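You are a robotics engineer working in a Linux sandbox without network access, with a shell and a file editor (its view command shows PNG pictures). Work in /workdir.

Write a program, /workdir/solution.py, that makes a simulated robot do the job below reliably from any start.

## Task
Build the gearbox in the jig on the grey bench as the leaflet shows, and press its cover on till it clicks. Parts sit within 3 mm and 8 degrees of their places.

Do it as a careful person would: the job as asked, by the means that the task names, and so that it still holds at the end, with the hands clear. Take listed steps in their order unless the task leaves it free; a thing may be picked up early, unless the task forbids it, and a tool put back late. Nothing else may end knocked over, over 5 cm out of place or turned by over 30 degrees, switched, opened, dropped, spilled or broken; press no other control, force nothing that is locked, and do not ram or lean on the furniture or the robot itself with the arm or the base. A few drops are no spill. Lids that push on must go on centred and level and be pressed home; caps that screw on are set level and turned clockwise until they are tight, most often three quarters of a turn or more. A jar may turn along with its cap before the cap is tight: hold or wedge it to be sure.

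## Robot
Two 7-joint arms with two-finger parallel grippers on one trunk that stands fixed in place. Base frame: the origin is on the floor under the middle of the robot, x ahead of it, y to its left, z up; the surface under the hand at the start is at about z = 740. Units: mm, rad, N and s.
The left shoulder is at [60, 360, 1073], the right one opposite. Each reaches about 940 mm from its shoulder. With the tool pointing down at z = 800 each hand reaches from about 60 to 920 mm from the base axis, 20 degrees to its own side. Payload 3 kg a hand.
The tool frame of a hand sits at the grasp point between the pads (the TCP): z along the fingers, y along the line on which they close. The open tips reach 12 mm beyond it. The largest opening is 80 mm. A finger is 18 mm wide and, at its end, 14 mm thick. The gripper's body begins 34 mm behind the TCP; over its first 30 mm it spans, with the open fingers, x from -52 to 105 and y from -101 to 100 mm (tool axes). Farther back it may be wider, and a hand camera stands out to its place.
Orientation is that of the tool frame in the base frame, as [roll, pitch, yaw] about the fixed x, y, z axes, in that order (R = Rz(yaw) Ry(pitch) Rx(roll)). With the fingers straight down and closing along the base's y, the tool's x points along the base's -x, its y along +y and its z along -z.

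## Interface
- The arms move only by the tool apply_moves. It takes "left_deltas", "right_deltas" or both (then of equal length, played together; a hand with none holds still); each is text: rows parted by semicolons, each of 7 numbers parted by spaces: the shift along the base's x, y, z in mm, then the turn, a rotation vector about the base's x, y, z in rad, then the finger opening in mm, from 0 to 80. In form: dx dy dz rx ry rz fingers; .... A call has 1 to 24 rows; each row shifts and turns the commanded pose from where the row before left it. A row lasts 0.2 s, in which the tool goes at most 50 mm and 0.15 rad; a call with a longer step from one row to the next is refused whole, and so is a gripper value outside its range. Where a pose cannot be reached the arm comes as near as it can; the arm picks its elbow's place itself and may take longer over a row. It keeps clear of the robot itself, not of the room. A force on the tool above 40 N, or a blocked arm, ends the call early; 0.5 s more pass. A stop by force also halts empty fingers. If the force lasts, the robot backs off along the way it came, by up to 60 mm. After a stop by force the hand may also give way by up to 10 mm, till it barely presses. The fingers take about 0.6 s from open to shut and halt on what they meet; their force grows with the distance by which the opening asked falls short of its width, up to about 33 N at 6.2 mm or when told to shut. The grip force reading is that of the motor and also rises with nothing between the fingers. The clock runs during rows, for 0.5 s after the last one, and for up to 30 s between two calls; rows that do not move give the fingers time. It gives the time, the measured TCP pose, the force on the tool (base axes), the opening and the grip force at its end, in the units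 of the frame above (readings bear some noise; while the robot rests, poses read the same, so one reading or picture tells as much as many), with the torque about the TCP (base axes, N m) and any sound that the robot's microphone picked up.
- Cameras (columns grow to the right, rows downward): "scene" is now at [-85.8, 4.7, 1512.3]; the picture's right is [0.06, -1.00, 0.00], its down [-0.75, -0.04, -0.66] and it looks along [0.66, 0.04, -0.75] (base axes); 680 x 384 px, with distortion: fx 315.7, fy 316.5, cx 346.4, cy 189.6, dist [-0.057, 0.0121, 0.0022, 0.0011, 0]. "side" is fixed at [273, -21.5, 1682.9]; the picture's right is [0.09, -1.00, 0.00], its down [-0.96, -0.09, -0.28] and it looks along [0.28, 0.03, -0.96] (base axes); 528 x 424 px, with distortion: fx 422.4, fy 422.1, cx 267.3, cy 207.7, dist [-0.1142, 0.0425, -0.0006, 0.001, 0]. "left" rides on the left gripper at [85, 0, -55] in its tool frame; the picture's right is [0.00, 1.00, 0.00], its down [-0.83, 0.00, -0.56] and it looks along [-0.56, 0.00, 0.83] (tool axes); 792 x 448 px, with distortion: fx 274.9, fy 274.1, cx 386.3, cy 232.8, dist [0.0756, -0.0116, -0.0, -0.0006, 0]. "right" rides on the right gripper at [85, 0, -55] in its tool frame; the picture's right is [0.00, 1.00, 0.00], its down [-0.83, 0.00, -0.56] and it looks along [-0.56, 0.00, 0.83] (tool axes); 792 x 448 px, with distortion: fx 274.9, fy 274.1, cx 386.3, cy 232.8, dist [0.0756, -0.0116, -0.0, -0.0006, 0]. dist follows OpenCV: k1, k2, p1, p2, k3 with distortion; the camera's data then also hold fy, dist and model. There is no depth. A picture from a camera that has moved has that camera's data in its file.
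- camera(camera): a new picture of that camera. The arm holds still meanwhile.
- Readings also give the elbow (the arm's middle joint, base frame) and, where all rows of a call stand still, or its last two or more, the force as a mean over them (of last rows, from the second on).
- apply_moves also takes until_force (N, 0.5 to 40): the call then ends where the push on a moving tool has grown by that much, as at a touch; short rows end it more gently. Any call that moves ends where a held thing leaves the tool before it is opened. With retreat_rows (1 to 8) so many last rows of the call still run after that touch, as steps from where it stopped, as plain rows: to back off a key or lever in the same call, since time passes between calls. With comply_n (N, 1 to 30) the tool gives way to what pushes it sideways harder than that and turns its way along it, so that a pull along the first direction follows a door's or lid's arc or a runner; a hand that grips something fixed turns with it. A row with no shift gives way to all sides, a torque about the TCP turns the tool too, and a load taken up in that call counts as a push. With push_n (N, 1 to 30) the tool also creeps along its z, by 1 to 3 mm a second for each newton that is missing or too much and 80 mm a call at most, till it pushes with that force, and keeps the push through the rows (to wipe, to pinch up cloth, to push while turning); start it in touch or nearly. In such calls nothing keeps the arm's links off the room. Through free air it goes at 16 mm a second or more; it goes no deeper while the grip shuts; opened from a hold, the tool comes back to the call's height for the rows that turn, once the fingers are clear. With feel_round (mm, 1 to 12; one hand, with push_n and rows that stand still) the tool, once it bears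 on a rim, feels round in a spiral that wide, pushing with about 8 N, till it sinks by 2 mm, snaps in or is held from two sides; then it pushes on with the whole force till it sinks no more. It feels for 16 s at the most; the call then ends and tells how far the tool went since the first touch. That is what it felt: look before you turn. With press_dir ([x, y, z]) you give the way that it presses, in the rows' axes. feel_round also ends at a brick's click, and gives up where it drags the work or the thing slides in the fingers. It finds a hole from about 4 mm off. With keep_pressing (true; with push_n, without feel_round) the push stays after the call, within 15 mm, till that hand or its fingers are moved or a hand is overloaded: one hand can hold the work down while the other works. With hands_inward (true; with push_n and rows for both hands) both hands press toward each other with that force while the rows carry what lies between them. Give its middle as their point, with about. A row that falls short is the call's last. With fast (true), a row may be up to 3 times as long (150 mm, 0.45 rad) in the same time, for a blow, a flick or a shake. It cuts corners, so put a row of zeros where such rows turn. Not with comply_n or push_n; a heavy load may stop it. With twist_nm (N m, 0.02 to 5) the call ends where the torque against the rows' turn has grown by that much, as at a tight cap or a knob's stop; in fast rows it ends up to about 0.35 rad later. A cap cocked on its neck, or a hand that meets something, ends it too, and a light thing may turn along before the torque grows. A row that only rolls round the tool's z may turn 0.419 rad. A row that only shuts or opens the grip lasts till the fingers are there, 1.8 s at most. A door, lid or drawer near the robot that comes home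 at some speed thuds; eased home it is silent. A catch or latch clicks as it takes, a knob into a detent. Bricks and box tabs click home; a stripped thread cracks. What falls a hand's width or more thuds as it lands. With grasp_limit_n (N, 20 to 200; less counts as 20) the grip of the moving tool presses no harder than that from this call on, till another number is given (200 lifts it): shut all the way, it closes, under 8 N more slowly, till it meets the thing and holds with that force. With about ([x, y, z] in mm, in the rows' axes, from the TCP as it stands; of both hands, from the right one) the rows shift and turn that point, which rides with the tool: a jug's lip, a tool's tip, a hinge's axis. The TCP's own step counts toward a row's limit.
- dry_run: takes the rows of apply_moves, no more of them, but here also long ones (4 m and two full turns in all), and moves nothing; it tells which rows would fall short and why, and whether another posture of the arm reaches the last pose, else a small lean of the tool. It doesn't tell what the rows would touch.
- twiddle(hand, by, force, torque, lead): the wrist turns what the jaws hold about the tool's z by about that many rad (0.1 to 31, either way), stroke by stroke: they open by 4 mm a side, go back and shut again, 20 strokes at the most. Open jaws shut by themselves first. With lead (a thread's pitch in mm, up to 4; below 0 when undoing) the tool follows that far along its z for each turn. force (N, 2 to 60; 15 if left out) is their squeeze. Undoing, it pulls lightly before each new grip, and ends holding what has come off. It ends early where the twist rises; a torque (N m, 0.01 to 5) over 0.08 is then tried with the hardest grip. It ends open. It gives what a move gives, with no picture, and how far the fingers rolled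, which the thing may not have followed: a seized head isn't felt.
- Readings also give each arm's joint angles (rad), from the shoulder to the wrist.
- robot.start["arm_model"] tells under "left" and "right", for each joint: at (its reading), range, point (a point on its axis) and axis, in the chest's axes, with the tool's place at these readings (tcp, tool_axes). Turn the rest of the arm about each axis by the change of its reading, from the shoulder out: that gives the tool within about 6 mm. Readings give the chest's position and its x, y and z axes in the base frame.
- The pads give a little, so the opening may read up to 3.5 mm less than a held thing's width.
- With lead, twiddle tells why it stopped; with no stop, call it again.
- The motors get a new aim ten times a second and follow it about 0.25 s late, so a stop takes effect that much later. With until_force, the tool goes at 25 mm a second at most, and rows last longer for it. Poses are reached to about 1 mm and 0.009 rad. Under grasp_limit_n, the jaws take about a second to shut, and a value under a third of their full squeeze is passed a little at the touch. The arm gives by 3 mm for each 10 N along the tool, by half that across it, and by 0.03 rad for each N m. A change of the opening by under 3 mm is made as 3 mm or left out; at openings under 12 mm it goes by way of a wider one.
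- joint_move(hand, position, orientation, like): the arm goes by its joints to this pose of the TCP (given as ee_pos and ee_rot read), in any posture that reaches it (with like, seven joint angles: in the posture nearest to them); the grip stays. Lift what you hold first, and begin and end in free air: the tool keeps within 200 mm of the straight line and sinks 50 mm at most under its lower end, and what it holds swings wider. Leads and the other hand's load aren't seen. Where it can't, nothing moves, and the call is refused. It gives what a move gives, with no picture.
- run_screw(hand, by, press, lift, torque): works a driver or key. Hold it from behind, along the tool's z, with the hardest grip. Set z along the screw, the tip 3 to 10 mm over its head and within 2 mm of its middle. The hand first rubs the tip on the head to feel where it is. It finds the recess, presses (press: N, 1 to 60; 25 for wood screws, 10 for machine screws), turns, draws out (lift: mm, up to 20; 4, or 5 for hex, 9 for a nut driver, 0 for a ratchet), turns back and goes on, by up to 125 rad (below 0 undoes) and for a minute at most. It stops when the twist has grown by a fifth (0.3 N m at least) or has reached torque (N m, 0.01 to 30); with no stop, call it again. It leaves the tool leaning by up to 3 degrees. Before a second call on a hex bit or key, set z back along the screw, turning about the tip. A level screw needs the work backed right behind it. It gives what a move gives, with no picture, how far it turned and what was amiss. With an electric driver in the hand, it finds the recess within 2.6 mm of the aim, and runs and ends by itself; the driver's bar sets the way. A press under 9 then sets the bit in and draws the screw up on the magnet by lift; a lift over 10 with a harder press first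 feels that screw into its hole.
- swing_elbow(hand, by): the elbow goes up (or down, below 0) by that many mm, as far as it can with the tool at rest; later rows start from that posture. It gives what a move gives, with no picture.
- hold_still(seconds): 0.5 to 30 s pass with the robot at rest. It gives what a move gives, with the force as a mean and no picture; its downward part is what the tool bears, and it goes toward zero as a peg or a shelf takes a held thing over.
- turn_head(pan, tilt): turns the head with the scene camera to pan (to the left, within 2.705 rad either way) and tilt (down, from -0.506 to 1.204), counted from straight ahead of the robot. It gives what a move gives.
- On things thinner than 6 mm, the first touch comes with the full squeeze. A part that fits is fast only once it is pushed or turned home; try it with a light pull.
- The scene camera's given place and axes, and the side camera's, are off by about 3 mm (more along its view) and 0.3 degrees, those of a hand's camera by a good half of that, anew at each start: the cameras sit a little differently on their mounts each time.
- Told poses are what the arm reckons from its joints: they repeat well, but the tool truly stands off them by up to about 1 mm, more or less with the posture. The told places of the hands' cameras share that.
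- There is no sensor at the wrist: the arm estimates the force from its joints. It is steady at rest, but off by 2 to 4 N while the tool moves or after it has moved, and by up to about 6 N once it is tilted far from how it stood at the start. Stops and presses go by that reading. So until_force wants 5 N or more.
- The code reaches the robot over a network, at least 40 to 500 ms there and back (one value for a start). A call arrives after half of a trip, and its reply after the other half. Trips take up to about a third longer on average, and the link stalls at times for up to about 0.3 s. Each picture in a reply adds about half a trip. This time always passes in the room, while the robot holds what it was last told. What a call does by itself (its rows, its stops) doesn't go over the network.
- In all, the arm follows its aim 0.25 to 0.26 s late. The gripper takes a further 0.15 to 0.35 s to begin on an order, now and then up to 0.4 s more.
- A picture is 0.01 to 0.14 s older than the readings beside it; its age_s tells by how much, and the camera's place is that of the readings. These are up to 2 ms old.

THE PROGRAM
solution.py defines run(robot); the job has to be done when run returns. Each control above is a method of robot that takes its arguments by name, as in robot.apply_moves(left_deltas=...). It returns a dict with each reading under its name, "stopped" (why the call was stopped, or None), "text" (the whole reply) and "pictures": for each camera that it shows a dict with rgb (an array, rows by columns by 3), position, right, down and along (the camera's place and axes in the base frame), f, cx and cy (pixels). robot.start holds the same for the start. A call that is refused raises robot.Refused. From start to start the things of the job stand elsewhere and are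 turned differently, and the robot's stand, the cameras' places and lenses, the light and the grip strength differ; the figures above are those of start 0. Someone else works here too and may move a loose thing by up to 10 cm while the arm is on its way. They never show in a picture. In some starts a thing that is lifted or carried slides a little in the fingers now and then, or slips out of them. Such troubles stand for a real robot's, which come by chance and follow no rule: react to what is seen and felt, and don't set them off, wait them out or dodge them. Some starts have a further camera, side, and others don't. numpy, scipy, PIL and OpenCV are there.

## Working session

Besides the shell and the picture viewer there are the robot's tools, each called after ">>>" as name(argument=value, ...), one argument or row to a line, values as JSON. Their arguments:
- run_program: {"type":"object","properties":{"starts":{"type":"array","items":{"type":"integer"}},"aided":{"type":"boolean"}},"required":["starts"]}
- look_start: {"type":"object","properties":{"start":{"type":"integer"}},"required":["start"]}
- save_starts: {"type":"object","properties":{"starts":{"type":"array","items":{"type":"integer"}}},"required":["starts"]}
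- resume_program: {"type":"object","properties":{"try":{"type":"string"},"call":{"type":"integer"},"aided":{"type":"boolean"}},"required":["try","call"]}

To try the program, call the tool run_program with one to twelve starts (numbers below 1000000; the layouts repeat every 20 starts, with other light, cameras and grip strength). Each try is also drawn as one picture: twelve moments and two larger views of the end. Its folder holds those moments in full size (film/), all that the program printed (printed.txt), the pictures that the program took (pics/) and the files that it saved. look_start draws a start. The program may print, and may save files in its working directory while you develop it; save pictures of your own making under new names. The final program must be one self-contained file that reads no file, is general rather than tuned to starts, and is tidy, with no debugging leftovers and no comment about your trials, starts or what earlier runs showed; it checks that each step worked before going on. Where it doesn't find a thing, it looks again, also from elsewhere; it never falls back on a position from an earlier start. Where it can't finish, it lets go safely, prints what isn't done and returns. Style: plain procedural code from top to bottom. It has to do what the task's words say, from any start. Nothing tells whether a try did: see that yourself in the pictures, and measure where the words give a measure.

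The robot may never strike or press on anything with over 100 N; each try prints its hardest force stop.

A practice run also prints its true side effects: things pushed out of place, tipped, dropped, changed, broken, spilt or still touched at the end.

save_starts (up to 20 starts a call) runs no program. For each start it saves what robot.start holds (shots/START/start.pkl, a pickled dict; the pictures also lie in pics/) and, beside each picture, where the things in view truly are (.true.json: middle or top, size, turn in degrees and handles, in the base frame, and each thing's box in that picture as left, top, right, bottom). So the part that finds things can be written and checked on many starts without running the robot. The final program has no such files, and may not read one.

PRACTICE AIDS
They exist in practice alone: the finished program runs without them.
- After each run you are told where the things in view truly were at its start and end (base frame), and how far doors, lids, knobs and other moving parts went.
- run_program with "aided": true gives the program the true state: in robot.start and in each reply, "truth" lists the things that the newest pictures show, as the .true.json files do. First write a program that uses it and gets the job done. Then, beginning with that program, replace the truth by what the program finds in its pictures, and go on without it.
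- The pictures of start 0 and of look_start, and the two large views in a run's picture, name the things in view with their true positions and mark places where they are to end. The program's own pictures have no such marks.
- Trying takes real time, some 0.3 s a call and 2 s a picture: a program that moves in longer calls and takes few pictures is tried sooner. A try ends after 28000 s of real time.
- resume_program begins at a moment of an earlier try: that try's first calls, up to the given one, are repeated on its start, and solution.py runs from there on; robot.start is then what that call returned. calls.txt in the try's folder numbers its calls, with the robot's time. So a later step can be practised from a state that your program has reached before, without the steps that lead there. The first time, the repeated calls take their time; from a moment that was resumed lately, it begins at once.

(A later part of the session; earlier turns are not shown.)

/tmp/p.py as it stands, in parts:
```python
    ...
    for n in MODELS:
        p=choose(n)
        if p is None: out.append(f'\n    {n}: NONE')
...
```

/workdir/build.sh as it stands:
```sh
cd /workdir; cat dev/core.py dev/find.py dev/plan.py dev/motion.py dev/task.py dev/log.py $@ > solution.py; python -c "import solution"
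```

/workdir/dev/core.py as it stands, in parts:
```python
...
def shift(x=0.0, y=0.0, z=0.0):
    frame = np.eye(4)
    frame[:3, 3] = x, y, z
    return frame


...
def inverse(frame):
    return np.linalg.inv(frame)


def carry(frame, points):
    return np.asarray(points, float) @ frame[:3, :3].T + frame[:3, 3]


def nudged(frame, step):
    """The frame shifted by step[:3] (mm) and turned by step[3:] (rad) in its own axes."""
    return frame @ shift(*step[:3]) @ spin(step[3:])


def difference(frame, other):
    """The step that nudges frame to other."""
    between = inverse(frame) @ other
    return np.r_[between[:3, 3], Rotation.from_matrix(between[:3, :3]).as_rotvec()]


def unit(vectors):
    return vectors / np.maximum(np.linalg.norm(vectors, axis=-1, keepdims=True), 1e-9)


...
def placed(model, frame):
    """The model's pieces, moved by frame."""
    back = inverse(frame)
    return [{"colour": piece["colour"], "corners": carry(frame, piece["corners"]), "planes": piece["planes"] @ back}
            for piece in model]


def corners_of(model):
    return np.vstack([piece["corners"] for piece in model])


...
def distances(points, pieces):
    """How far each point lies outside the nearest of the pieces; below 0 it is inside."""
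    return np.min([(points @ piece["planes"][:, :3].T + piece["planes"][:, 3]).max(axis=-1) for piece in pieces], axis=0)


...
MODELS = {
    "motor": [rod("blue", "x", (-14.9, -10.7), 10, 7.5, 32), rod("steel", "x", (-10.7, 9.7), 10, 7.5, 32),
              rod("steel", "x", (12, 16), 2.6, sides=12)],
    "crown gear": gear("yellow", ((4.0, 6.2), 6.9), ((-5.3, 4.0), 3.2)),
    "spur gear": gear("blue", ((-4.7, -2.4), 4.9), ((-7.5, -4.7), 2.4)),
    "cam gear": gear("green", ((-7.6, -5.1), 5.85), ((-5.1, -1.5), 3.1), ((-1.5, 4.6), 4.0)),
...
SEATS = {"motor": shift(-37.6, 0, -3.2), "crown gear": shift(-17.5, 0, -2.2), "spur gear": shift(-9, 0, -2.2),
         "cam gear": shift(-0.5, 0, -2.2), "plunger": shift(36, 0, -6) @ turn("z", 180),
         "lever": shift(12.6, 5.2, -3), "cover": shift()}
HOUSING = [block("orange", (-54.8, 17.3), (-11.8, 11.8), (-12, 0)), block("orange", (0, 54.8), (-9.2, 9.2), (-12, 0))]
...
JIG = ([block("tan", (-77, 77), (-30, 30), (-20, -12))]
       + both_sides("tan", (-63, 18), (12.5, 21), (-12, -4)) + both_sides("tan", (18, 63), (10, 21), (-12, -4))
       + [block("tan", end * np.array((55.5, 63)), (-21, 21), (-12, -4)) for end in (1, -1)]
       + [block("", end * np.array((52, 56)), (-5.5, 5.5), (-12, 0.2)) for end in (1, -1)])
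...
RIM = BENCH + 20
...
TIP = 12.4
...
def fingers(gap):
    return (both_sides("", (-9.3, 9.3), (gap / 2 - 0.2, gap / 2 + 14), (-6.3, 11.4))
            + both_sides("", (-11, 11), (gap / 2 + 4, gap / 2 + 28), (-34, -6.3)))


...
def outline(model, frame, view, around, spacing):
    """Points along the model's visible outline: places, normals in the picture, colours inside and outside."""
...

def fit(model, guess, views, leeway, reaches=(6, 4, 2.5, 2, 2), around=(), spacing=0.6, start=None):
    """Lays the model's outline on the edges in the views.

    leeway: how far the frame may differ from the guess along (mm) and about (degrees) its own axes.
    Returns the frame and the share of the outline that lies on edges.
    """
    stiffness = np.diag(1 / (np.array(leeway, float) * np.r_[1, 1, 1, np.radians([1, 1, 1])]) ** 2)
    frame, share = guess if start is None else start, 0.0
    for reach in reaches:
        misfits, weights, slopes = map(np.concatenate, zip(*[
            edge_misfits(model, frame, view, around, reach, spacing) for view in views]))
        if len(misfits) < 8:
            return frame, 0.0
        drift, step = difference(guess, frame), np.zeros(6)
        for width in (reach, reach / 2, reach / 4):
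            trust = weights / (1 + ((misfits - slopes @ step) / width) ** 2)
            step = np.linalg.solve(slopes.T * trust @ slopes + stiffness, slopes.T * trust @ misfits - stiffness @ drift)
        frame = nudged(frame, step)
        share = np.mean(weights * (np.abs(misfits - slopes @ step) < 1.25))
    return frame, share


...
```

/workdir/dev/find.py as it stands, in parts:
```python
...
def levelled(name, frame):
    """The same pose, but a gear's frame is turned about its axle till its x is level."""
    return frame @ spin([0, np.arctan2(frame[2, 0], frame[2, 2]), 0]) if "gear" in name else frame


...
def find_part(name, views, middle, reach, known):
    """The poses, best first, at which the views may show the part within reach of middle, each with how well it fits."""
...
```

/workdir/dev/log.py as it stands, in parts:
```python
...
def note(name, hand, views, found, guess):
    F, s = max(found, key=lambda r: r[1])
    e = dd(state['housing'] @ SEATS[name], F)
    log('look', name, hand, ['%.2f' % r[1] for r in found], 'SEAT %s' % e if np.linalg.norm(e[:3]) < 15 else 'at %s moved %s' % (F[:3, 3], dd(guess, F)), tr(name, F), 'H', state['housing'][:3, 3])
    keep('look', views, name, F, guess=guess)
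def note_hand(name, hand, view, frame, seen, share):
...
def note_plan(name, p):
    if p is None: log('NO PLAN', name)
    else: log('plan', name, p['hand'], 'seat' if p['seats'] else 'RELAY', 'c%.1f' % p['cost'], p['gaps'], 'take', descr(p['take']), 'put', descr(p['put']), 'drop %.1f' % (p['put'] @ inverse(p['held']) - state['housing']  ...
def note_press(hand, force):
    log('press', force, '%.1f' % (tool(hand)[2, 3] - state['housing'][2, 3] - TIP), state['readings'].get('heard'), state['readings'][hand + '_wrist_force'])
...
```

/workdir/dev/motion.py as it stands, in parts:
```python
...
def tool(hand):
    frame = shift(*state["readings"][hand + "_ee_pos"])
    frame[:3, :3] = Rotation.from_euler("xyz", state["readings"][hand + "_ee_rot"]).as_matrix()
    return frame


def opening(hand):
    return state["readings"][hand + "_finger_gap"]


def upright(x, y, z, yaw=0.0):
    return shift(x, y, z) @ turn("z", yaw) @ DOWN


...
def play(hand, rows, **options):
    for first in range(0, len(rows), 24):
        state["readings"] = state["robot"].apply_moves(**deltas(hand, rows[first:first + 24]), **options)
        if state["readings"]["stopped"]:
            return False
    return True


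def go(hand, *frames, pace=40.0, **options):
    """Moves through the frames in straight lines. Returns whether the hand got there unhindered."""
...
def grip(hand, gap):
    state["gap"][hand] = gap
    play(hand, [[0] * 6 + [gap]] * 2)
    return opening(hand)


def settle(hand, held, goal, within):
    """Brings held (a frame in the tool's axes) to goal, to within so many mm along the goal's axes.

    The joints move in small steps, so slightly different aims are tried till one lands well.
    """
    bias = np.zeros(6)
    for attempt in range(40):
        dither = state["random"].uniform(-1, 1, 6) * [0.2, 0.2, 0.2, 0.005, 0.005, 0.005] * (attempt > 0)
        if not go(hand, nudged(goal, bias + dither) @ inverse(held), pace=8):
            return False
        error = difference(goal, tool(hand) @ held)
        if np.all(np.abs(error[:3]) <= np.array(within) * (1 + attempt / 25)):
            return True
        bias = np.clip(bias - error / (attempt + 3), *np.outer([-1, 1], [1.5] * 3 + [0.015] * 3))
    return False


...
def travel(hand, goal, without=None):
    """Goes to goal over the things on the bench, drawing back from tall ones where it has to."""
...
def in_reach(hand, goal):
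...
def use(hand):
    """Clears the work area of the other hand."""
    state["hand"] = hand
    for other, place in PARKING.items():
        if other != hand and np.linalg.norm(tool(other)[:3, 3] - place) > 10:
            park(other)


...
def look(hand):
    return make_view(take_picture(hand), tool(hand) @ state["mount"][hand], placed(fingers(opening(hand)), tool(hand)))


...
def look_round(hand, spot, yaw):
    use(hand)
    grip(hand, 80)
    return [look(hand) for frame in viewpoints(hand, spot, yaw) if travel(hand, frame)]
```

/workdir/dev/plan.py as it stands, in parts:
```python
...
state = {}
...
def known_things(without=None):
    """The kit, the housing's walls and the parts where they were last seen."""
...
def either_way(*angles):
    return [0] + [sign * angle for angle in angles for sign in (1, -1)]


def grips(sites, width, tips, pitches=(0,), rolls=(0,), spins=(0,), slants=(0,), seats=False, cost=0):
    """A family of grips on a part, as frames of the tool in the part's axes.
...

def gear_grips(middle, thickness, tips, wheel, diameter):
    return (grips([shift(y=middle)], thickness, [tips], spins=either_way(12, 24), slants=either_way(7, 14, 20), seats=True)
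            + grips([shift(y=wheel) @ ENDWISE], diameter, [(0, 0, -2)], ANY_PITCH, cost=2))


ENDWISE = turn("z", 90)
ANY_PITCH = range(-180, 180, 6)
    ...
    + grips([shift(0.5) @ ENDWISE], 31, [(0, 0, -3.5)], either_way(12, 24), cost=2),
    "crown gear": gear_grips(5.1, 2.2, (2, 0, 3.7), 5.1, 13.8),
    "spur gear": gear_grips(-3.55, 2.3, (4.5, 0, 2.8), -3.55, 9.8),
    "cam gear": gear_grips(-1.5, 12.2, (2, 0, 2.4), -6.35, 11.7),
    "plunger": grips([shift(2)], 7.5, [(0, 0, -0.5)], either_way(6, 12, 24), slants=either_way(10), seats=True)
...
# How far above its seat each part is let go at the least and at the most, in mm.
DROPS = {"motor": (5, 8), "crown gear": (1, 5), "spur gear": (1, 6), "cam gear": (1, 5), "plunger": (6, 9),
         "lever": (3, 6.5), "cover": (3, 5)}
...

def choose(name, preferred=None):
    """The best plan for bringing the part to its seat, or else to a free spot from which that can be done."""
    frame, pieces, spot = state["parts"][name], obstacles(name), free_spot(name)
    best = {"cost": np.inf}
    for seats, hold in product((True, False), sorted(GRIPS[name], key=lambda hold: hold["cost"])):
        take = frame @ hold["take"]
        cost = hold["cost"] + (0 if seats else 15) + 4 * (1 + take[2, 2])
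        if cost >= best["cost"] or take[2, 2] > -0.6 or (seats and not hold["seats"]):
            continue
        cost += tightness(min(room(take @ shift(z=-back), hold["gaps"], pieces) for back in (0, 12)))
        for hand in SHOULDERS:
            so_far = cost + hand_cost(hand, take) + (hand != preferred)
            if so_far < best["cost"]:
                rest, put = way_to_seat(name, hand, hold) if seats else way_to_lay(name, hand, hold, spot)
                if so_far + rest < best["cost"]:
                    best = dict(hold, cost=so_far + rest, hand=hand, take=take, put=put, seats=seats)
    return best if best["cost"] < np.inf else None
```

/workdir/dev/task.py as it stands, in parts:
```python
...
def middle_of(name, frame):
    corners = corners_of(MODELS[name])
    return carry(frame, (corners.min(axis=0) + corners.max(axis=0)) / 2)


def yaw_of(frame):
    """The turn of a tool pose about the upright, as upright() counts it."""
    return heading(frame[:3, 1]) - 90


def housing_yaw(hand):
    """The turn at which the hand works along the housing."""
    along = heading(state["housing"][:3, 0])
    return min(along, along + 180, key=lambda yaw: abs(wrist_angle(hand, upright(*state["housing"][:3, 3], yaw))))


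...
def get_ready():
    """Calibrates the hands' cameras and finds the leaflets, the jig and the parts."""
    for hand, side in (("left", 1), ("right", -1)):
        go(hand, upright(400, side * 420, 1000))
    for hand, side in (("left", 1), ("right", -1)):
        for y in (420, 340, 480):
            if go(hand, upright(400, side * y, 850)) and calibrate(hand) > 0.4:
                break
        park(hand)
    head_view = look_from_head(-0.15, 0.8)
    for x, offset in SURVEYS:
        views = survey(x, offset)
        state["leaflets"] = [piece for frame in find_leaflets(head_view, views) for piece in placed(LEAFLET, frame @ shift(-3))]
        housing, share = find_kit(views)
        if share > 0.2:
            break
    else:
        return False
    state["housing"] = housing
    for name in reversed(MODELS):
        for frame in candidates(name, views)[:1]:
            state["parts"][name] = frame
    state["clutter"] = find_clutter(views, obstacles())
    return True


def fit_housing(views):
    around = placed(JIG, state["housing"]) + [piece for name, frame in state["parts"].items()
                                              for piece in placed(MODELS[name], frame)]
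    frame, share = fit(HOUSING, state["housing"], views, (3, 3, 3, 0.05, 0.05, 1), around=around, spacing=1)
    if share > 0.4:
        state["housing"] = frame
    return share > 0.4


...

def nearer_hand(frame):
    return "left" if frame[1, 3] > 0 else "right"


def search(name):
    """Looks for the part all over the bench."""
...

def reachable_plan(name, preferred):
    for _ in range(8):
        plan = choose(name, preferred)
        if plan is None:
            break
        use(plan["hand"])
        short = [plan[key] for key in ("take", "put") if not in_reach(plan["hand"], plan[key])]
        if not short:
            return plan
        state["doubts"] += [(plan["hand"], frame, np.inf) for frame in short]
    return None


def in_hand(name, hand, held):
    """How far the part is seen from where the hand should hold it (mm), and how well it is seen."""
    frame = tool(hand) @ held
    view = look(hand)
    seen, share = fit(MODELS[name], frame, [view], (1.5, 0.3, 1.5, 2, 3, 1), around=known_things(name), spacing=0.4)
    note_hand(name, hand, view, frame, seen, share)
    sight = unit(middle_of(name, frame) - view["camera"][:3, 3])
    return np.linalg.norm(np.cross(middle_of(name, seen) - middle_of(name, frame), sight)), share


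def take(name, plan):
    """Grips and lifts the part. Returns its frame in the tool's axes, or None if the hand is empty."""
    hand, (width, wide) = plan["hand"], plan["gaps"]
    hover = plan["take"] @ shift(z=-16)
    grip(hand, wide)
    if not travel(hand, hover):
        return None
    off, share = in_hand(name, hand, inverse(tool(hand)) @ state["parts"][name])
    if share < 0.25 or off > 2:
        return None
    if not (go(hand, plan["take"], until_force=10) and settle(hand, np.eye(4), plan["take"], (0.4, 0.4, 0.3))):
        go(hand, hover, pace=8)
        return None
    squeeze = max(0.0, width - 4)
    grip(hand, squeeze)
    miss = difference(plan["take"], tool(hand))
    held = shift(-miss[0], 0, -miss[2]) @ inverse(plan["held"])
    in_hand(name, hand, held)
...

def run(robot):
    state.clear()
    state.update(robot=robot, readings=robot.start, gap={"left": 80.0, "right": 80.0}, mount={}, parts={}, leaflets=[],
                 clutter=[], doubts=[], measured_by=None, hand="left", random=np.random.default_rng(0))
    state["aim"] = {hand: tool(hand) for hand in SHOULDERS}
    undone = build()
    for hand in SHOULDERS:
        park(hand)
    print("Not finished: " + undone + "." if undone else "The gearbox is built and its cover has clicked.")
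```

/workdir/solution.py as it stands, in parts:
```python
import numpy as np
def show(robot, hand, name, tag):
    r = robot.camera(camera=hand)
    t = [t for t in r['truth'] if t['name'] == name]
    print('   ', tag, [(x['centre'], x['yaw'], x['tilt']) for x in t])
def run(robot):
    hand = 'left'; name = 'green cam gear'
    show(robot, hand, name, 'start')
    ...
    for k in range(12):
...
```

```bash
cd /workdir/dev; python - <<'E'
import re
def sub(f, a, b):
    s = open(f).read(); assert s.count(a) == 1, (f, a, s.count(a)); open(f, 'w').write(s.replace(a, b))
sub('core.py', """        share = np.mean(weights * (np.abs(misfits - slopes @ step) < 1.25))
""", """        on_edges = weights * (np.abs(misfits - slopes @ step) < 1.25)
        share = on_edges.sum() / max(len(on_edges), len(views) * TELLING_OUTLINE / spacing)
""")
sub('core.py', """def fit(model, guess""", """# A picture has to show so many mm of a thing's outline to count in full.
TELLING_OUTLINE = 35


def fit(model, guess""")
sub('plan.py', """def gear_grips(middle, thickness, tips, wheel, diameter):
    return (grips([shift(y=middle)], thickness, [tips], spins=either_way(12, 24), slants=either_way(7, 14, 20), seats=True)
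            + grips([shift(y=wheel) @ ENDWISE], diameter, [(0, 0, -2)], ANY_PITCH, cost=2))
""", """def gear_grips(middle, thickness, offset, heights, wheel, diameter):
    pinches = [grips([shift(y=middle)], thickness, [(offset, 0, height)], spins=either_way(12, 24),
                     slants=either_way(7, 14, 20), seats=True, cost=cost) for height, cost in zip(heights, (0, 4))]
    return sum(pinches, []) + grips([shift(y=wheel) @ ENDWISE], diameter, [(0, 0, -2)], ANY_PITCH, cost=2)
""")
sub('plan.py', """gear_grips(5.1, 2.2, (2, 0, 3.7), 5.1, 13.8)""", """gear_grips(5.1, 2.2, 2, (3.6, 4.6), 5.1, 13.8)""")
sub('plan.py', """gear_grips(-3.55, 2.3, (4.5, 0, 2.8), -3.55, 9.8)""", """gear_grips(-3.55, 2.3, 4.5, (2.7, 3.2), -3.55, 9.8)""")
sub('plan.py', """gear_grips(-1.5, 12.2, (2, 0, 2.4), -6.35, 11.7)""", """gear_grips(-1.5, 12.2, 2, (1.4, 2.1), -6.35, 11.7)""")
sub('plan.py', '''"crown gear": (1, 5), "spur gear": (1, 6), "cam gear": (1, 5)''', '''"crown gear": (4, 6), "spur gear": (4, 6), "cam gear": (4, 6)''')
sub('plan.py', """def choose(name, preferred=None):
    \"\"\"The best plan for bringing the part to its seat, or else to a free spot from which that can be done.\"\"\"""",
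"""def choose(name, preferred, may_seat):
    \"\"\"The best plan for bringing the part to its seat, or else to a free spot from which that can be done.\"\"\"""")
sub('plan.py', """product((True, False), sorted(""", """product((True, False) if may_seat else (False,), sorted(""")
sub('motion.py', """        if not go(hand, nudged(goal, bias + dither) @ inverse(held), pace=8):
            return False
        error = difference(goal, tool(hand) @ held)
        if np.all(np.abs(error[:3]) <= np.array(within) * (1 + attempt / 25)):
            return True
        bias = np.clip(bias - error / (attempt + 3), *np.outer([-1, 1], [1.5] * 3 + [0.015] * 3))
""", """        if not go(hand, nudged(goal, bias + dither) @ inverse(held), pace=8) or push_on(hand) > 10:
            return False
        error = difference(goal, tool(hand) @ held)
        if np.all(np.abs(error[:3]) <= np.array(within) * (1 + attempt / np.array([25, 25, 10]))):
            return True
        bias = np.clip(bias - error / (attempt + 3), *np.outer([-1, 1], [1.5, 1.5, 0.7] + [0.015] * 3))
""")
sub('motion.py', """def upright(""", """def push_on(hand):
    return np.linalg.norm(state["readings"][hand + "_wrist_force"])


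def holding(hand, width):
    return state["readings"][hand + "_finger_force"] > 5 and opening(hand) > max(0.5, width - 3.7)


def upright(""")
s = open('task.py').read()
a, b = s.index('def fit_housing'), s.index('def nearer_hand')
s = s[:a] + '''def in_housing(name):
    return name in state["parts"] and distances(
        middle_of(name, state["parts"][name]), placed(HOUSING, state["housing"])) < 12


def fit_housing(hand, views):
    """Notes where this hand sees the open housing. The parts in it keep their places in it."""
    before = state["housing"]
    around = placed(JIG, before) + [piece for name, frame in state["parts"].items() for piece in placed(MODELS[name], frame)]
    frame, share = fit(HOUSING, before, views, (3, 3, 3, 0.05, 0.05, 1), around=around, spacing=1)
    if share < 0.4 or np.any(np.abs(difference(state["jig"], frame)[:3]) > (6, 6, 3)):
        return False
    for name in list(filter(in_housing, MODELS)):
        state["parts"][name] = frame @ inverse(before) @ state["parts"][name]
    state.update(housing=frame, measured_by=hand)
    return True


def measure_housing(hand):
    """Measures the housing, which has some play in the jig, with the hand that is to put a part into it."""
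    if state["measured_by"] != hand:
        views = look_round(hand, state["housing"][:3, 3], housing_yaw(hand))
        if len(views) > 1:
            fit_housing(hand, views)


def look_at(name, hand, yaw):
    """Looks closely where the part is thought to be. Notes its pose, or forgets it if the part isn't there."""
    model = MODELS[name]
    for _ in range(3):
        views = look_round(hand, middle_of(name, state["parts"][name]), yaw)
        if len(views) < 2:
            break
        if in_housing(name) and not in_housing("cover"):
            fit_housing(hand, views)
        guess, known = state["parts"][name], known_things(name)
        spot = middle_of(name, guess)
        tilt = 0.3 if name == "motor" and not in_housing(name) else 4
        frame, share = fit(model, guess, views, (2, 2, 2, tilt, tilt, 4), around=known, spacing=0.4)
        reach = np.ptp(corners_of(model), axis=0).max() / 2 + 40
        found = [(levelled(name, frame), share + 0.05)] + find_part(name, views, spot[:2], (reach, reach), known)
        frame, share = max(found, key=lambda result: result[1] - np.linalg.norm(middle_of(name, result[0]) - spot) / 400)
        note(name, hand, views, found, guess)
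        if share < (0.42 if name == "motor" else 0.52):
            break
        state["parts"][name] = frame
        state["clutter"] = [piece for piece in state["clutter"] if distances(middle_of(name, frame), [piece]) > 0]
        if np.linalg.norm(middle_of(name, frame) - spot) < 15:
            return True
    del state["parts"][name]
    return False


''' + s[b:]
s = s.replace('''    state["housing"] = housing
''', '''    state.update(jig=housing, housing=housing)
''')
a = s.index('def reachable_plan')
s = s[:a] + '''def reachable_plan(name, preferred):
    for _ in range(8):
        plan = choose(name, preferred, not (name == "cover" and in_housing(name)))
        if plan is None:
            break
        use(plan["hand"])
        short = [plan[key] for key in ("take", "put") if not in_reach(plan["hand"], plan[key])]
        if not short:
            return plan
        state["doubts"] += [(plan["hand"], frame, np.inf) for frame in short]
    return None


def in_hand(name, hand, held):
    """How far the part is seen from where it should be before the hand (mm), and how well it is seen."""
    frame = tool(hand) @ held
    view, known = look(hand), known_things(name)
    seen, share = fit(MODELS[name], frame, [view], (1.5, 0.3, 1.5, 2, 3, 1), around=known, spacing=0.4)
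    note_hand(name, hand, view, frame, seen, share)
    if len(outline(MODELS[name], frame, view, known, 1)[0]) < TELLING_OUTLINE:
        return 0.0, 1.0
    sight = unit(middle_of(name, frame) - view["camera"][:3, 3])
    return np.linalg.norm(np.cross(middle_of(name, seen) - middle_of(name, frame), sight)), share


def take(name, plan):
    """Grips and lifts the part. Returns its frame in the tool's axes, or None if the hand is empty."""
    hand, (width, wide) = plan["hand"], plan["gaps"]
    hover = plan["take"] @ shift(z=-16)
    grip(hand, wide)
    if not travel(hand, hover):
        return None
    off, share = in_hand(name, hand, inverse(tool(hand)) @ state["parts"][name])
    if share < 0.2 or off > 2:
        return None
    if not (go(hand, plan["take"], until_force=10) and settle(hand, np.eye(4), plan["take"], (0.4, 0.4, 0.3))):
        go(hand, hover, pace=8)
        return None
    grip(hand, max(0.0, width - 4))
    miss = difference(plan["take"], tool(hand))
    held = shift(-miss[0], 0, -miss[2]) @ inverse(plan["held"])
    in_hand(name, hand, held)
    if holding(hand, width):
        go(hand, shift(z=18) @ tool(hand), pace=6)
    if holding(hand, width):
        return held
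    let_go(hand, wide)
    return None


def let_go(hand, gap):
    grip(hand, gap)
    go(hand, shift(z=18) @ tool(hand), pace=8)


def put(name, plan, held):
    """Carries the part to its place, lowers it and lets go. Where the way is barred, it goes back to where it lay."""
    hand, (width, wide) = plan["hand"], plan["gaps"]
    goal = plan["put"] @ inverse(plan["held"])
    lowered = goal @ inverse(held)
    if travel(hand, shift(z=12) @ lowered, name):
        in_hand(name, hand, held)
        if go(hand, lowered, until_force=8) and plan["seats"]:
            settle(hand, held, goal, (0.4, 0.25, 0.5))
            if name == "cover":
                go(hand, shift(z=-6) @ tool(hand), until_force=5)
    elif holding(hand, width) and travel(hand, shift(z=12) @ plan["take"], name):
        go(hand, plan["take"], until_force=5)
    frame = tool(hand) @ held
    if plan["seats"] and np.linalg.norm(frame[:3, 3] - goal[:3, 3]) < 8:
        frame = state["housing"] @ SEATS[name]
    state["parts"][name] = shift(z=min(0.0, RIM - frame[2, 3])) @ frame
    let_go(hand, wide)


def bring(name, done):
    """Moves the part toward its seat, by way of a free spot where need be, till a close look finds that done."""
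    hand = state["hand"]
    for _ in range(14):
        if name not in state["parts"] and not search(name):
            return False
        plan = None if done(name) else reachable_plan(name, hand)
        if plan:
            hand = plan["hand"]
            if plan["seats"] and not in_housing(name):
                measure_housing(hand)
        elif not in_housing(name):
            hand = nearer_hand(state["parts"][name])
        if not look_at(name, hand, yaw_of(plan["take"]) if plan else housing_yaw(hand)):
            continue
        if done(name):
            state["measured_by"] = None
            return True
        plan = reachable_plan(name, hand)
        note_plan(name, plan)
        if plan is None:
            return False
        if plan["hand"] == hand and (state["measured_by"] == hand or not plan["seats"]):
            state["doubts"].append((hand, plan["take"], 1.5))
            held = take(name, plan)
            if held is not None:
                put(name, plan, held)
        hand = plan["hand"]
    return False


def press_cover():
    """Presses the middle of the cover with the shut fingers. Returns whether it was heard to snap home."""
    hand = state["hand"]
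    above = upright(*carry(state["parts"]["cover"], (-3, 0, TIP + 16)), housing_yaw(hand))
    grip(hand, 0)
    if not travel(hand, above):
        return False
    go(hand, shift(z=-12) @ above, until_force=5)
    note_press(hand, 5)
    for force in (15, 25, 30):
        if not state["readings"].get("heard"):
            play(hand, [[0] * 7] * 6, push_n=force)
            note_press(hand, force)
    clicked = bool(state["readings"].get("heard"))
    go(hand, shift(z=20) @ above)
    return clicked


def build():
    """Does the job. Returns what is left undone, if anything."""
    if not get_ready():
        return "the jig was not found"
    inner = [name for name in MODELS if name != "cover"]
    for names in (inner + list(MODELS), MODELS, MODELS):
        for name in names:
            if not bring(name, seated):
                return "the %s is not in its place" % name
        if press_cover():
            return None
        if not bring("cover", lambda name: not in_housing(name)):
            break
    return "the cover has not clicked"


''' + s[s.index('def run(robot)'):]
open('task.py', 'w').write(s)
E
sed -i 's/p=choose(n)/p=choose(n,None,True)/' /tmp/p.py
cd /workdir; sh build.sh; cd dev; OMP_NUM_THREADS=1 python /tmp/p.py $(seq 0 19)
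```

```text
0 4.8 
1 7.2 
    motor: RELAY 18.0 left w(31, 37) take yaw -2 tilt 0/0 room 3.4 strain 0.00 put [550. -20. 757.] yaw 0 tilt 0/0
    lever: RELAY 17.7 right w(6.4, 12.4) take yaw 59 tilt 24/0 room 4.4 strain 0.00 put [556. -24. 761.] yaw -29 tilt 24/0
2 3.4 
3 4.5 
4 19.7 
    crown gear: RELAY 18.0 left w(13.8, 19.8) take yaw -193 tilt 2/0 room 4.4 strain 0.00 put [559.  30. 757.] yaw 0 tilt 24/0
    cover: RELAY 25.6 right w(72.1, 78.1) take yaw 0 tilt -6/0 room 1.2 strain 0.12 put [493.  49. 766.] yaw 0 tilt -32/0
5 18.5 
    lever: RELAY 22.5 right w(28.3, 34.3) take yaw -214 tilt 0/-8 room 0.3 strain 0.00 put [496. -28. 763.] yaw -180 tilt 46/-13
6 32.8 
    motor: RELAY 17.4 right w(20, 26) take yaw -257 tilt 0/0 room 4.9 strain 0.00 put [498. -19. 759.] yaw -29 tilt 0/0
    lever: RELAY 38.5 left w(13, 19) take yaw -146 tilt 2/1 room 0.8 strain 0.00 put [497. -19. 763.] yaw -89 tilt 24/0
    cover: RELAY 20.0 right w(72.1, 78.1) take yaw 2 tilt -8/0 room 2.2 strain 0.00 put [448.  -1. 757.] yaw 0 tilt -9/0
7 4.2 
8 14.8 
    cover: RELAY 20.0 right w(72.1, 78.1) take yaw 0 tilt 8/0 room 2.1 strain 0.00 put [412.  -1. 757.] yaw 0 tilt 8/0
9 13.8 
    cover: RELAY 20.4 right w(72.1, 78.1) take yaw -184 tilt 27/0 room 3.0 strain 0.00 put [444.  49. 759.] yaw -180 tilt 26/0
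10 25.6 
    crown gear: RELAY 19.0 left w(13.8, 19.8) take yaw -143 tilt 20/0 room 2.5 strain 0.00 put [610.  86. 756.] yaw 30 tilt 41/0
    lever: RELAY 21.4 right w(28.3, 34.3) take yaw -3 tilt -4/-13 room 0.9 strain 0.00 put [595.  72. 762.] yaw -180 tilt -5/-12
11 8.5 
    lever: seat 12.5 left w(6.4, 12.4) take yaw 3 tilt 13/-9 room 3.6 strain 0.73 put [670.  18. 775.] yaw -89 tilt -12/0
12 13.8 
    lever: RELAY 18.0 right w(6.4, 12.4) take yaw -194 tilt -1/0 room 5.0 strain 0.00 put [600.  28. 762.] yaw -270 tilt -1/0
    cover: RELAY 20.2 right w(72.1, 78.1) take yaw 0 tilt -19/0 room 3.1 strain 0.00 put [546.  49. 758.] yaw 0 tilt -18/0
13 11.9 
    motor: seat 9.2 right w(20, 26) take yaw -47 tilt 0/0 room 5.0 strain 0.85 put [615.  20. 773.] yaw -270 tilt 0/0
    crown gear: RELAY 18.0 right w(13.8, 19.8) take yaw -15 tilt 3/0 room 3.7 strain 0.00 put [508. -20. 758.] yaw -180 tilt -18/0
    lever: seat 12.0 left w(6.4, 12.4) take yaw 39 tilt 19/-7 room 2.7 strain 0.79 put [620. -33. 774.] yaw -89 tilt -6/0
14 3.0 
15 4.2 
16 18.3 
    crown gear: RELAY 18.0 left w(13.8, 19.8) take yaw -125 tilt -4/0 room 3.3 strain 0.01 put [608. -20. 758.] yaw 0 tilt 17/0
    spur gear: seat 9.6 left w(2.3, 5.8) take yaw -90 tilt 0/0 room -0.0 strain 0.00 put [711. -16. 777.] yaw -89 tilt 0/0
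    cam gear: seat 9.8 right w(12.2, 15.7) take yaw 89 tilt -23/0 room -0.0 strain 0.14 put [714. -22. 776.] yaw -270 tilt 0/0
    lever: seat 9.6 left w(6.4, 12.4) take yaw -137 tilt 14/7 room 2.2 strain 0.29 put [720. -32. 775.] yaw -89 tilt -12/0
17 20.4 
    motor: RELAY 17.3 right w(20, 26) take yaw 70 tilt 0/0 room 5.0 strain 0.00 put [478. -99. 759.] yaw -29 tilt 0/0
    crown gear: seat 16.3 right w(2.2, 8.2) take yaw -77 tilt -22/-3 room 4.6 strain 0.95 put [ 620. -104.  778.] yaw -270 tilt 0/0
    lever: seat 11.4 left w(6.4, 12.4) take yaw 48 tilt 18/0 room 5.0 strain 0.89 put [ 620. -133.  774.] yaw -89 tilt -6/0
    cover: RELAY 20.2 right w(72.1, 78.1) take yaw -12 tilt 17/0 room 2.1 strain 0.00 put [ 414. -101.  758.] yaw 0 tilt 17/0
18 11.8 
    lever: seat 11.6 right w(6.4, 12.4) take yaw -75 tilt -25/0 room 4.0 strain 0.96 put [670. -35. 773.] yaw -270 tilt 0/0
    cover: seat 15.7 right w(24, 30) take yaw 84 tilt -6/-6 room -0.8 strain 0.21 put [665. -19. 779.] yaw -270 tilt -6/0
19 16.2 
    motor: RELAY 18.0 right w(31, 37) take yaw 15 tilt 0/0 room 3.0 strain 0.00 put [500. -20. 757.] yaw 0 tilt 0/0
    cover: RELAY 28.1 right w(72.1, 78.1) take yaw -3 tilt -14/0 room 3.1 strain 0.00 put [444.  -1. 760.] yaw 0 tilt -29/0
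```

```bash
cd /workdir/dev; python - <<'E'
def sub(f, a, b):
    s = open(f).read(); assert s.count(a) == 1, (f, a, s.count(a)); open(f, 'w').write(s.replace(a, b))
sub('motion.py', """        if state["readings"]["stopped"]:
""", """        state["sounds"] += str(state["readings"].get("heard") or "")
        if state["readings"]["stopped"]:
""")
sub('task.py', """    go(hand, shift(z=-12) @ above, until_force=5)
    note_press(hand, 5)
    for force in (15, 25, 30):
        if not state["readings"].get("heard"):
            play(hand, [[0] * 7] * 6, push_n=force)
            note_press(hand, force)
    clicked = bool(state["readings"].get("heard"))
    go(hand, shift(z=20) @ above)
    return clicked
""", """    state["sounds"] = ""
    go(hand, shift(z=-12) @ above, until_force=5)
    note_press(hand, 5)
    for force in (15, 25, 30):
        if not clicked():
            play(hand, [[0] * 7] * 6, push_n=force)
            note_press(hand, force)
    go(hand, shift(z=20) @ above)
    return clicked()
""")
sub('task.py', """def press_cover():""", """def clicked():
    return "snap" in state["sounds"] or "click" in state["sounds"]


def press_cover():""")
sub('task.py', """measured_by=None, hand="left", random""", """measured_by=None, hand="left", sounds="", random""")
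E
cd /workdir; sh build.sh
```

```text
(no output)
```

>>> run_program(
  starts=[20,24,25,26,21,28],
  aided=true,
)

```text
start 20: the program ran to its end; ended at 283 s after 184 calls; force stops 0; side effects: none; picture: runs/026_start20/film.png
truly, at the start (base frame, mm): pinion motor middle [470.0, 147.0, 748.0], turned 16.0 degrees; yellow crown gear middle [730.0, 86.0, 745.0], turned -7.0 degrees; blue spur gear middle [575.0, 197.0, 760.0], turned -90.0 degrees; green cam gear middle [575.0, 113.0, 760.0], turned -90.0 degrees; white plunger middle [575.0, -160.0, 757.0], turned 90.0 degrees; black lever middle [560.0, -256.0, 747.0], turned 8.0 degrees; labelled cover middle [715.0, -112.0, 744.0], turned -69.0 degrees; orange fish middle [730.0, -360.0, 759.0], turned -140.0 degrees; orange fish middle [730.0, -404.0, 759.0], turned -90.0 degrees; pond disc middle [600.0, -405.0, 754.0], turned -90.0 degrees; open housing middle [615.0, -20.0, 754.0], turned -90.0 degrees; orange fish middle [730.0, -448.0, 759.0], turned -40.0 degrees; purple fish middle [730.0, -492.0, 759.0], turned -115.0 degrees; purple fish middle [730.0, -536.0, 759.0], turned -65.0 degrees; gearbox leaflet middle [891.0, 45.0, 873.0], turned -83.0 degrees; purple fish middle [730.0, -580.0, 759.0], turned -15.0 degrees
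truly, at the end (base frame, mm): pinion motor middle [614.0, 17.0, 768.0], turned -88.0 degrees; yellow crown gear middle [730.0, 86.0, 745.0], turned -7.0 degrees; blue spur gear middle [575.0, 197.0, 760.0], turned -90.0 degrees; green cam gear middle [575.0, 113.0, 760.0], turned -90.0 degrees; white plunger middle [575.0, -160.0, 757.0], turned 90.0 degrees; black lever middle [560.0, -256.0, 747.0], turned 8.0 degrees; labelled cover middle [715.0, -112.0, 744.0], turned -69.0 degrees; game tub middle [615.0, -619.0, 755.0], turned -90.0 degrees; game motor middle [566.0, -781.0, 748.0], turned -4.0 degrees; pond disc middle [600.0, -405.0, 754.0], turned -90.0 degrees; purple fish middle [730.0, -580.0, 759.0], turned -15.0 degrees; purple fish middle [730.0, -536.0, 759.0], turned -65.0 degrees
Not finished: the motor is not in its place.

start 24: the program ran to its end; ended at 810 s after 461 calls; force stops 1, the hardest at 40 N; side effects: none; picture: runs/026_start24/film.png
truly, at the start (base frame, mm): pinion motor middle [583.0, 64.0, 748.0], turned 60.0 degrees; yellow crown gear middle [549.0, -114.0, 745.0], turned 71.0 degrees; blue spur gear middle [625.0, 247.0, 760.0], turned -90.0 degrees; green cam gear middle [625.0, 163.0, 760.0], turned -90.0 degrees; white plunger middle [625.0, -110.0, 757.0], turned 90.0 degrees; black lever middle [684.0, -160.0, 747.0], turned 144.0 degrees; labelled cover middle [745.0, -130.0, 750.0], turned -91.0 degrees; open housing middle [665.0, 30.0, 754.0], turned -90.0 degrees; pond disc middle [650.0, -355.0, 754.0], turned -90.0 degrees; orange fish middle [780.0, -310.0, 759.0], turned -140.0 degrees
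truly, at the end (base frame, mm): pinion motor middle [665.0, 68.0, 757.0], turned -89.0 degrees; yellow crown gear middle [664.0, 49.0, 758.0], turned -90.0 degrees; green cam gear middle [624.0, 172.0, 754.0], turned -122.0 degrees; white plunger middle [625.0, -110.0, 757.0], turned 90.0 degrees; black lever middle [684.0, -160.0, 747.0], turned 144.0 degrees; labelled cover middle [745.0, -130.0, 750.0], turned -91.0 degrees; game motor middle [616.0, -731.0, 748.0], turned -4.0 degrees; game tub middle [665.0, -569.0, 755.0], turned -90.0 degrees
Not finished: the cam gear is not in its place.

start 25: the program ran to its end; ended at 1614 s after 665 calls; force stops 0; side effects: none; picture: runs/026_start25/film.png
truly, at the start (base frame, mm): pinion motor middle [494.0, 156.0, 748.0], turned 74.0 degrees; yellow crown gear middle [521.0, -62.0, 745.0], turned -56.0 degrees; blue spur gear middle [575.0, 197.0, 760.0], turned -90.0 degrees; green cam gear middle [575.0, 113.0, 760.0], turned -90.0 degrees; white plunger middle [575.0, -160.0, 757.0], turned 90.0 degrees; black lever middle [575.0, 44.0, 746.0], turned -133.0 degrees; labelled cover middle [631.0, -185.0, 744.0], turned -94.0 degrees; open housing middle [615.0, -20.0, 754.0], turned -90.0 degrees; pond disc middle [600.0, -405.0, 754.0], turned -90.0 degrees; orange fish middle [730.0, -360.0, 759.0], turned -140.0 degrees; orange fish middle [730.0, -404.0, 759.0], turned -90.0 degrees; gearbox leaflet middle [839.0, -17.0, 873.0], turned -94.0 degrees; orange fish middle [730.0, -448.0, 759.0], turned -40.0 degrees; purple fish middle [730.0, -492.0, 759.0], turned -115.0 degrees; purple fish middle [730.0, -536.0, 759.0], turned -65.0 degrees
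truly, at the end (base frame, mm): pinion motor middle [615.0, 18.0, 757.0], turned -91.0 degrees; yellow crown gear middle [615.0, -2.0, 758.0], turned -91.0 degrees; blue spur gear middle [615.0, -10.0, 758.0], turned -90.0 degrees; green cam gear middle [615.0, -18.0, 758.0], turned -90.0 degrees; white plunger middle [615.0, -55.0, 754.0], turned 90.0 degrees; black lever middle [499.0, -23.0, 743.0], turned -90.0 degrees; labelled cover middle [631.0, -185.0, 744.0], turned -94.0 degrees; game tub middle [615.0, -619.0, 755.0], turned -90.0 degrees; game motor middle [566.0, -781.0, 748.0], turned -4.0 degrees; pond disc middle [600.0, -405.0, 754.0], turned -90.0 degrees; purple fish middle [730.0, -580.0, 759.0], turned -15.0 degrees; purple fish middle [730.0, -536.0, 759.0], turned -65.0 degrees
Not finished: the lever is not in its place.

start 26: the program ran to its end; ended at 456 s after 336 calls; force stops 0; side effects: none; picture: runs/026_start26/film.png
truly, at the start (base frame, mm): pinion motor middle [504.0, 156.0, 748.0], turned 102.0 degrees; yellow crown gear middle [735.0, 118.0, 745.0], turned 48.0 degrees; blue spur gear middle [575.0, 197.0, 760.0], turned -90.0 degrees; green cam gear middle [575.0, 113.0, 760.0], turned -90.0 degrees; white plunger middle [575.0, -160.0, 757.0], turned 90.0 degrees; black lever middle [664.0, -25.0, 743.0], turned -146.0 degrees; labelled cover middle [739.0, -158.0, 744.0], turned -88.0 degrees; open housing middle [615.0, -20.0, 754.0], turned -90.0 degrees; orange fish middle [730.0, -360.0, 759.0], turned -140.0 degrees; pond disc middle [600.0, -405.0, 754.0], turned -90.0 degrees; orange fish middle [730.0, -404.0, 759.0], turned -90.0 degrees; gearbox leaflet middle [892.0, -61.0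, 873.0], turned -88.0 degrees; orange fish middle [730.0, -448.0, 759.0], turned -40.0 degrees; purple fish middle [730.0, -492.0, 759.0], turned -115.0 degrees; purple fish middle [730.0, -536.0, 759.0], turned -65.0 degrees
truly, at the end (base frame, mm): pinion motor middle [615.0, 24.0, 768.0], turned -91.0 degrees; yellow crown gear middle [735.0, 118.0, 745.0], turned 48.0 degrees; blue spur gear middle [575.0, 197.0, 760.0], turned -90.0 degrees; green cam gear middle [575.0, 113.0, 760.0], turned -90.0 degrees; white plunger middle [575.0, -160.0, 757.0], turned 90.0 degrees; black lever middle [664.0, -25.0, 743.0], turned -146.0 degrees; labelled cover middle [739.0, -158.0, 744.0], turned -88.0 degrees; game tub middle [615.0, -619.0, 755.0], turned -90.0 degrees; game motor middle [566.0, -781.0, 748.0], turned -4.0 degrees; pond disc middle [600.0, -405.0, 754.0], turned -90.0 degrees; purple fish middle [730.0, -580.0, 759.0], turned -15.0 degrees; purple fish middle [730.0, -536.0, 759.0], turned -65.0 degrees
Not finished: the motor is not in its place.

start 21: the program ran to its end; ended at 444 s after 303 calls; force stops 0; side effects: none; picture: runs/026_start21/film.png
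truly, at the start (base frame, mm): pinion motor middle [695.0, 93.0, 748.0], turned -93.0 degrees; yellow crown gear middle [758.0, 156.0, 745.0], turned -52.0 degrees; blue spur gear middle [625.0, 197.0, 760.0], turned -90.0 degrees; green cam gear middle [625.0, 113.0, 760.0], turned -90.0 degrees; white plunger middle [625.0, -160.0, 757.0], turned 90.0 degrees; black lever middle [648.0, -272.0, 747.0], turned 60.0 degrees; labelled cover middle [725.0, -185.0, 754.0], turned -90.0 degrees; pond disc middle [650.0, -405.0, 754.0], turned -90.0 degrees; orange fish middle [780.0, -360.0, 759.0], turned -140.0 degrees; orange fish middle [780.0, -404.0, 759.0], turned -90.0 degrees; orange fish middle [780.0, -448.0, 759.0], turned -40.0 degrees; open housing middle [665.0, -20.0, 754.0], turned -90.0 degrees; purple fish middle [780.0, -492.0, 759.0], turned -115.0 degrees; gearbox leaflet middle [903.0, -99.0, 873.0], turned -79.0 degrees; purple fish middle [780.0, -536.0, 759.0], turned -65.0 degrees
truly, at the end (base frame, mm): pinion motor middle [665.0, 13.0, 762.0], turned -93.0 degrees; green cam gear middle [625.0, 113.0, 760.0], turned -90.0 degrees; white plunger middle [625.0, -160.0, 757.0], turned 90.0 degrees; black lever middle [648.0, -272.0, 747.0], turned 60.0 degrees; labelled cover middle [725.0, -185.0, 754.0], turned -90.0 degrees; game motor middle [616.0, -781.0, 748.0], turned -4.0 degrees; game tub middle [665.0, -619.0, 755.0], turned -90.0 degrees; pond disc middle [650.0, -405.0, 754.0], turned -90.0 degrees
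Not finished: the motor is not in its place.

start 28: the program ran to its end; ended at 445 s after 267 calls; force stops 0; side effects: none; picture: runs/026_start28/film.png
truly, at the start (base frame, mm): pinion motor middle [679.0, -17.0, 748.0], turned -135.0 degrees; yellow crown gear middle [714.0, 106.0, 745.0], turned 157.0 degrees; blue spur gear middle [575.0, 197.0, 760.0], turned -90.0 degrees; green cam gear middle [575.0, 113.0, 760.0], turned -90.0 degrees; white plunger middle [575.0, -160.0, 757.0], turned 90.0 degrees; black lever middle [625.0, -214.0, 747.0], turned -122.0 degrees; labelled cover middle [736.0, -196.0, 744.0], turned -90.0 degrees; pond disc middle [600.0, -405.0, 754.0], turned -90.0 degrees; orange fish middle [730.0, -360.0, 759.0], turned -140.0 degrees; orange fish middle [730.0, -404.0, 759.0], turned -90.0 degrees; orange fish middle [730.0, -448.0, 759.0], turned -40.0 degrees; purple fish middle [730.0, -492.0, 759.0], turned -115.0 degrees; open housing middle [615.0, -20.0, 754.0], turned -90.0 degrees; purple fish middle [730.0, -536.0, 759.0], turned -65.0 degrees; gearbox leaflet middle [890.0, -53.0, 873.0], turned -89.0 degrees; purple fish middle [730.0, -580.0, 759.0], turned -15.0 degrees
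truly, at the end (base frame, mm): pinion motor middle [615.0, 19.0, 768.0], turned -88.0 degrees; yellow crown gear middle [714.0, 106.0, 745.0], turned 157.0 degrees; blue spur gear middle [575.0, 197.0, 760.0], turned -90.0 degrees; green cam gear middle [575.0, 113.0, 760.0], turned -90.0 degrees; white plunger middle [575.0, -160.0, 757.0], turned 90.0 degrees; black lever middle [625.0, -214.0, 747.0], turned -122.0 degrees; labelled cover middle [736.0, -196.0, 744.0], turned -90.0 degrees; game tub middle [615.0, -619.0, 755.0], turned -90.0 degrees; game motor middle [566.0, -781.0, 748.0], turned -4.0 degrees; pond disc middle [600.0, -405.0, 754.0], turned -90.0 degrees; purple fish middle [730.0, -580.0, 759.0], turned -15.0 degrees; purple fish middle [730.0, -536.0, 759.0], turned -65.0 degrees
Not finished: the motor is not in its place.
```

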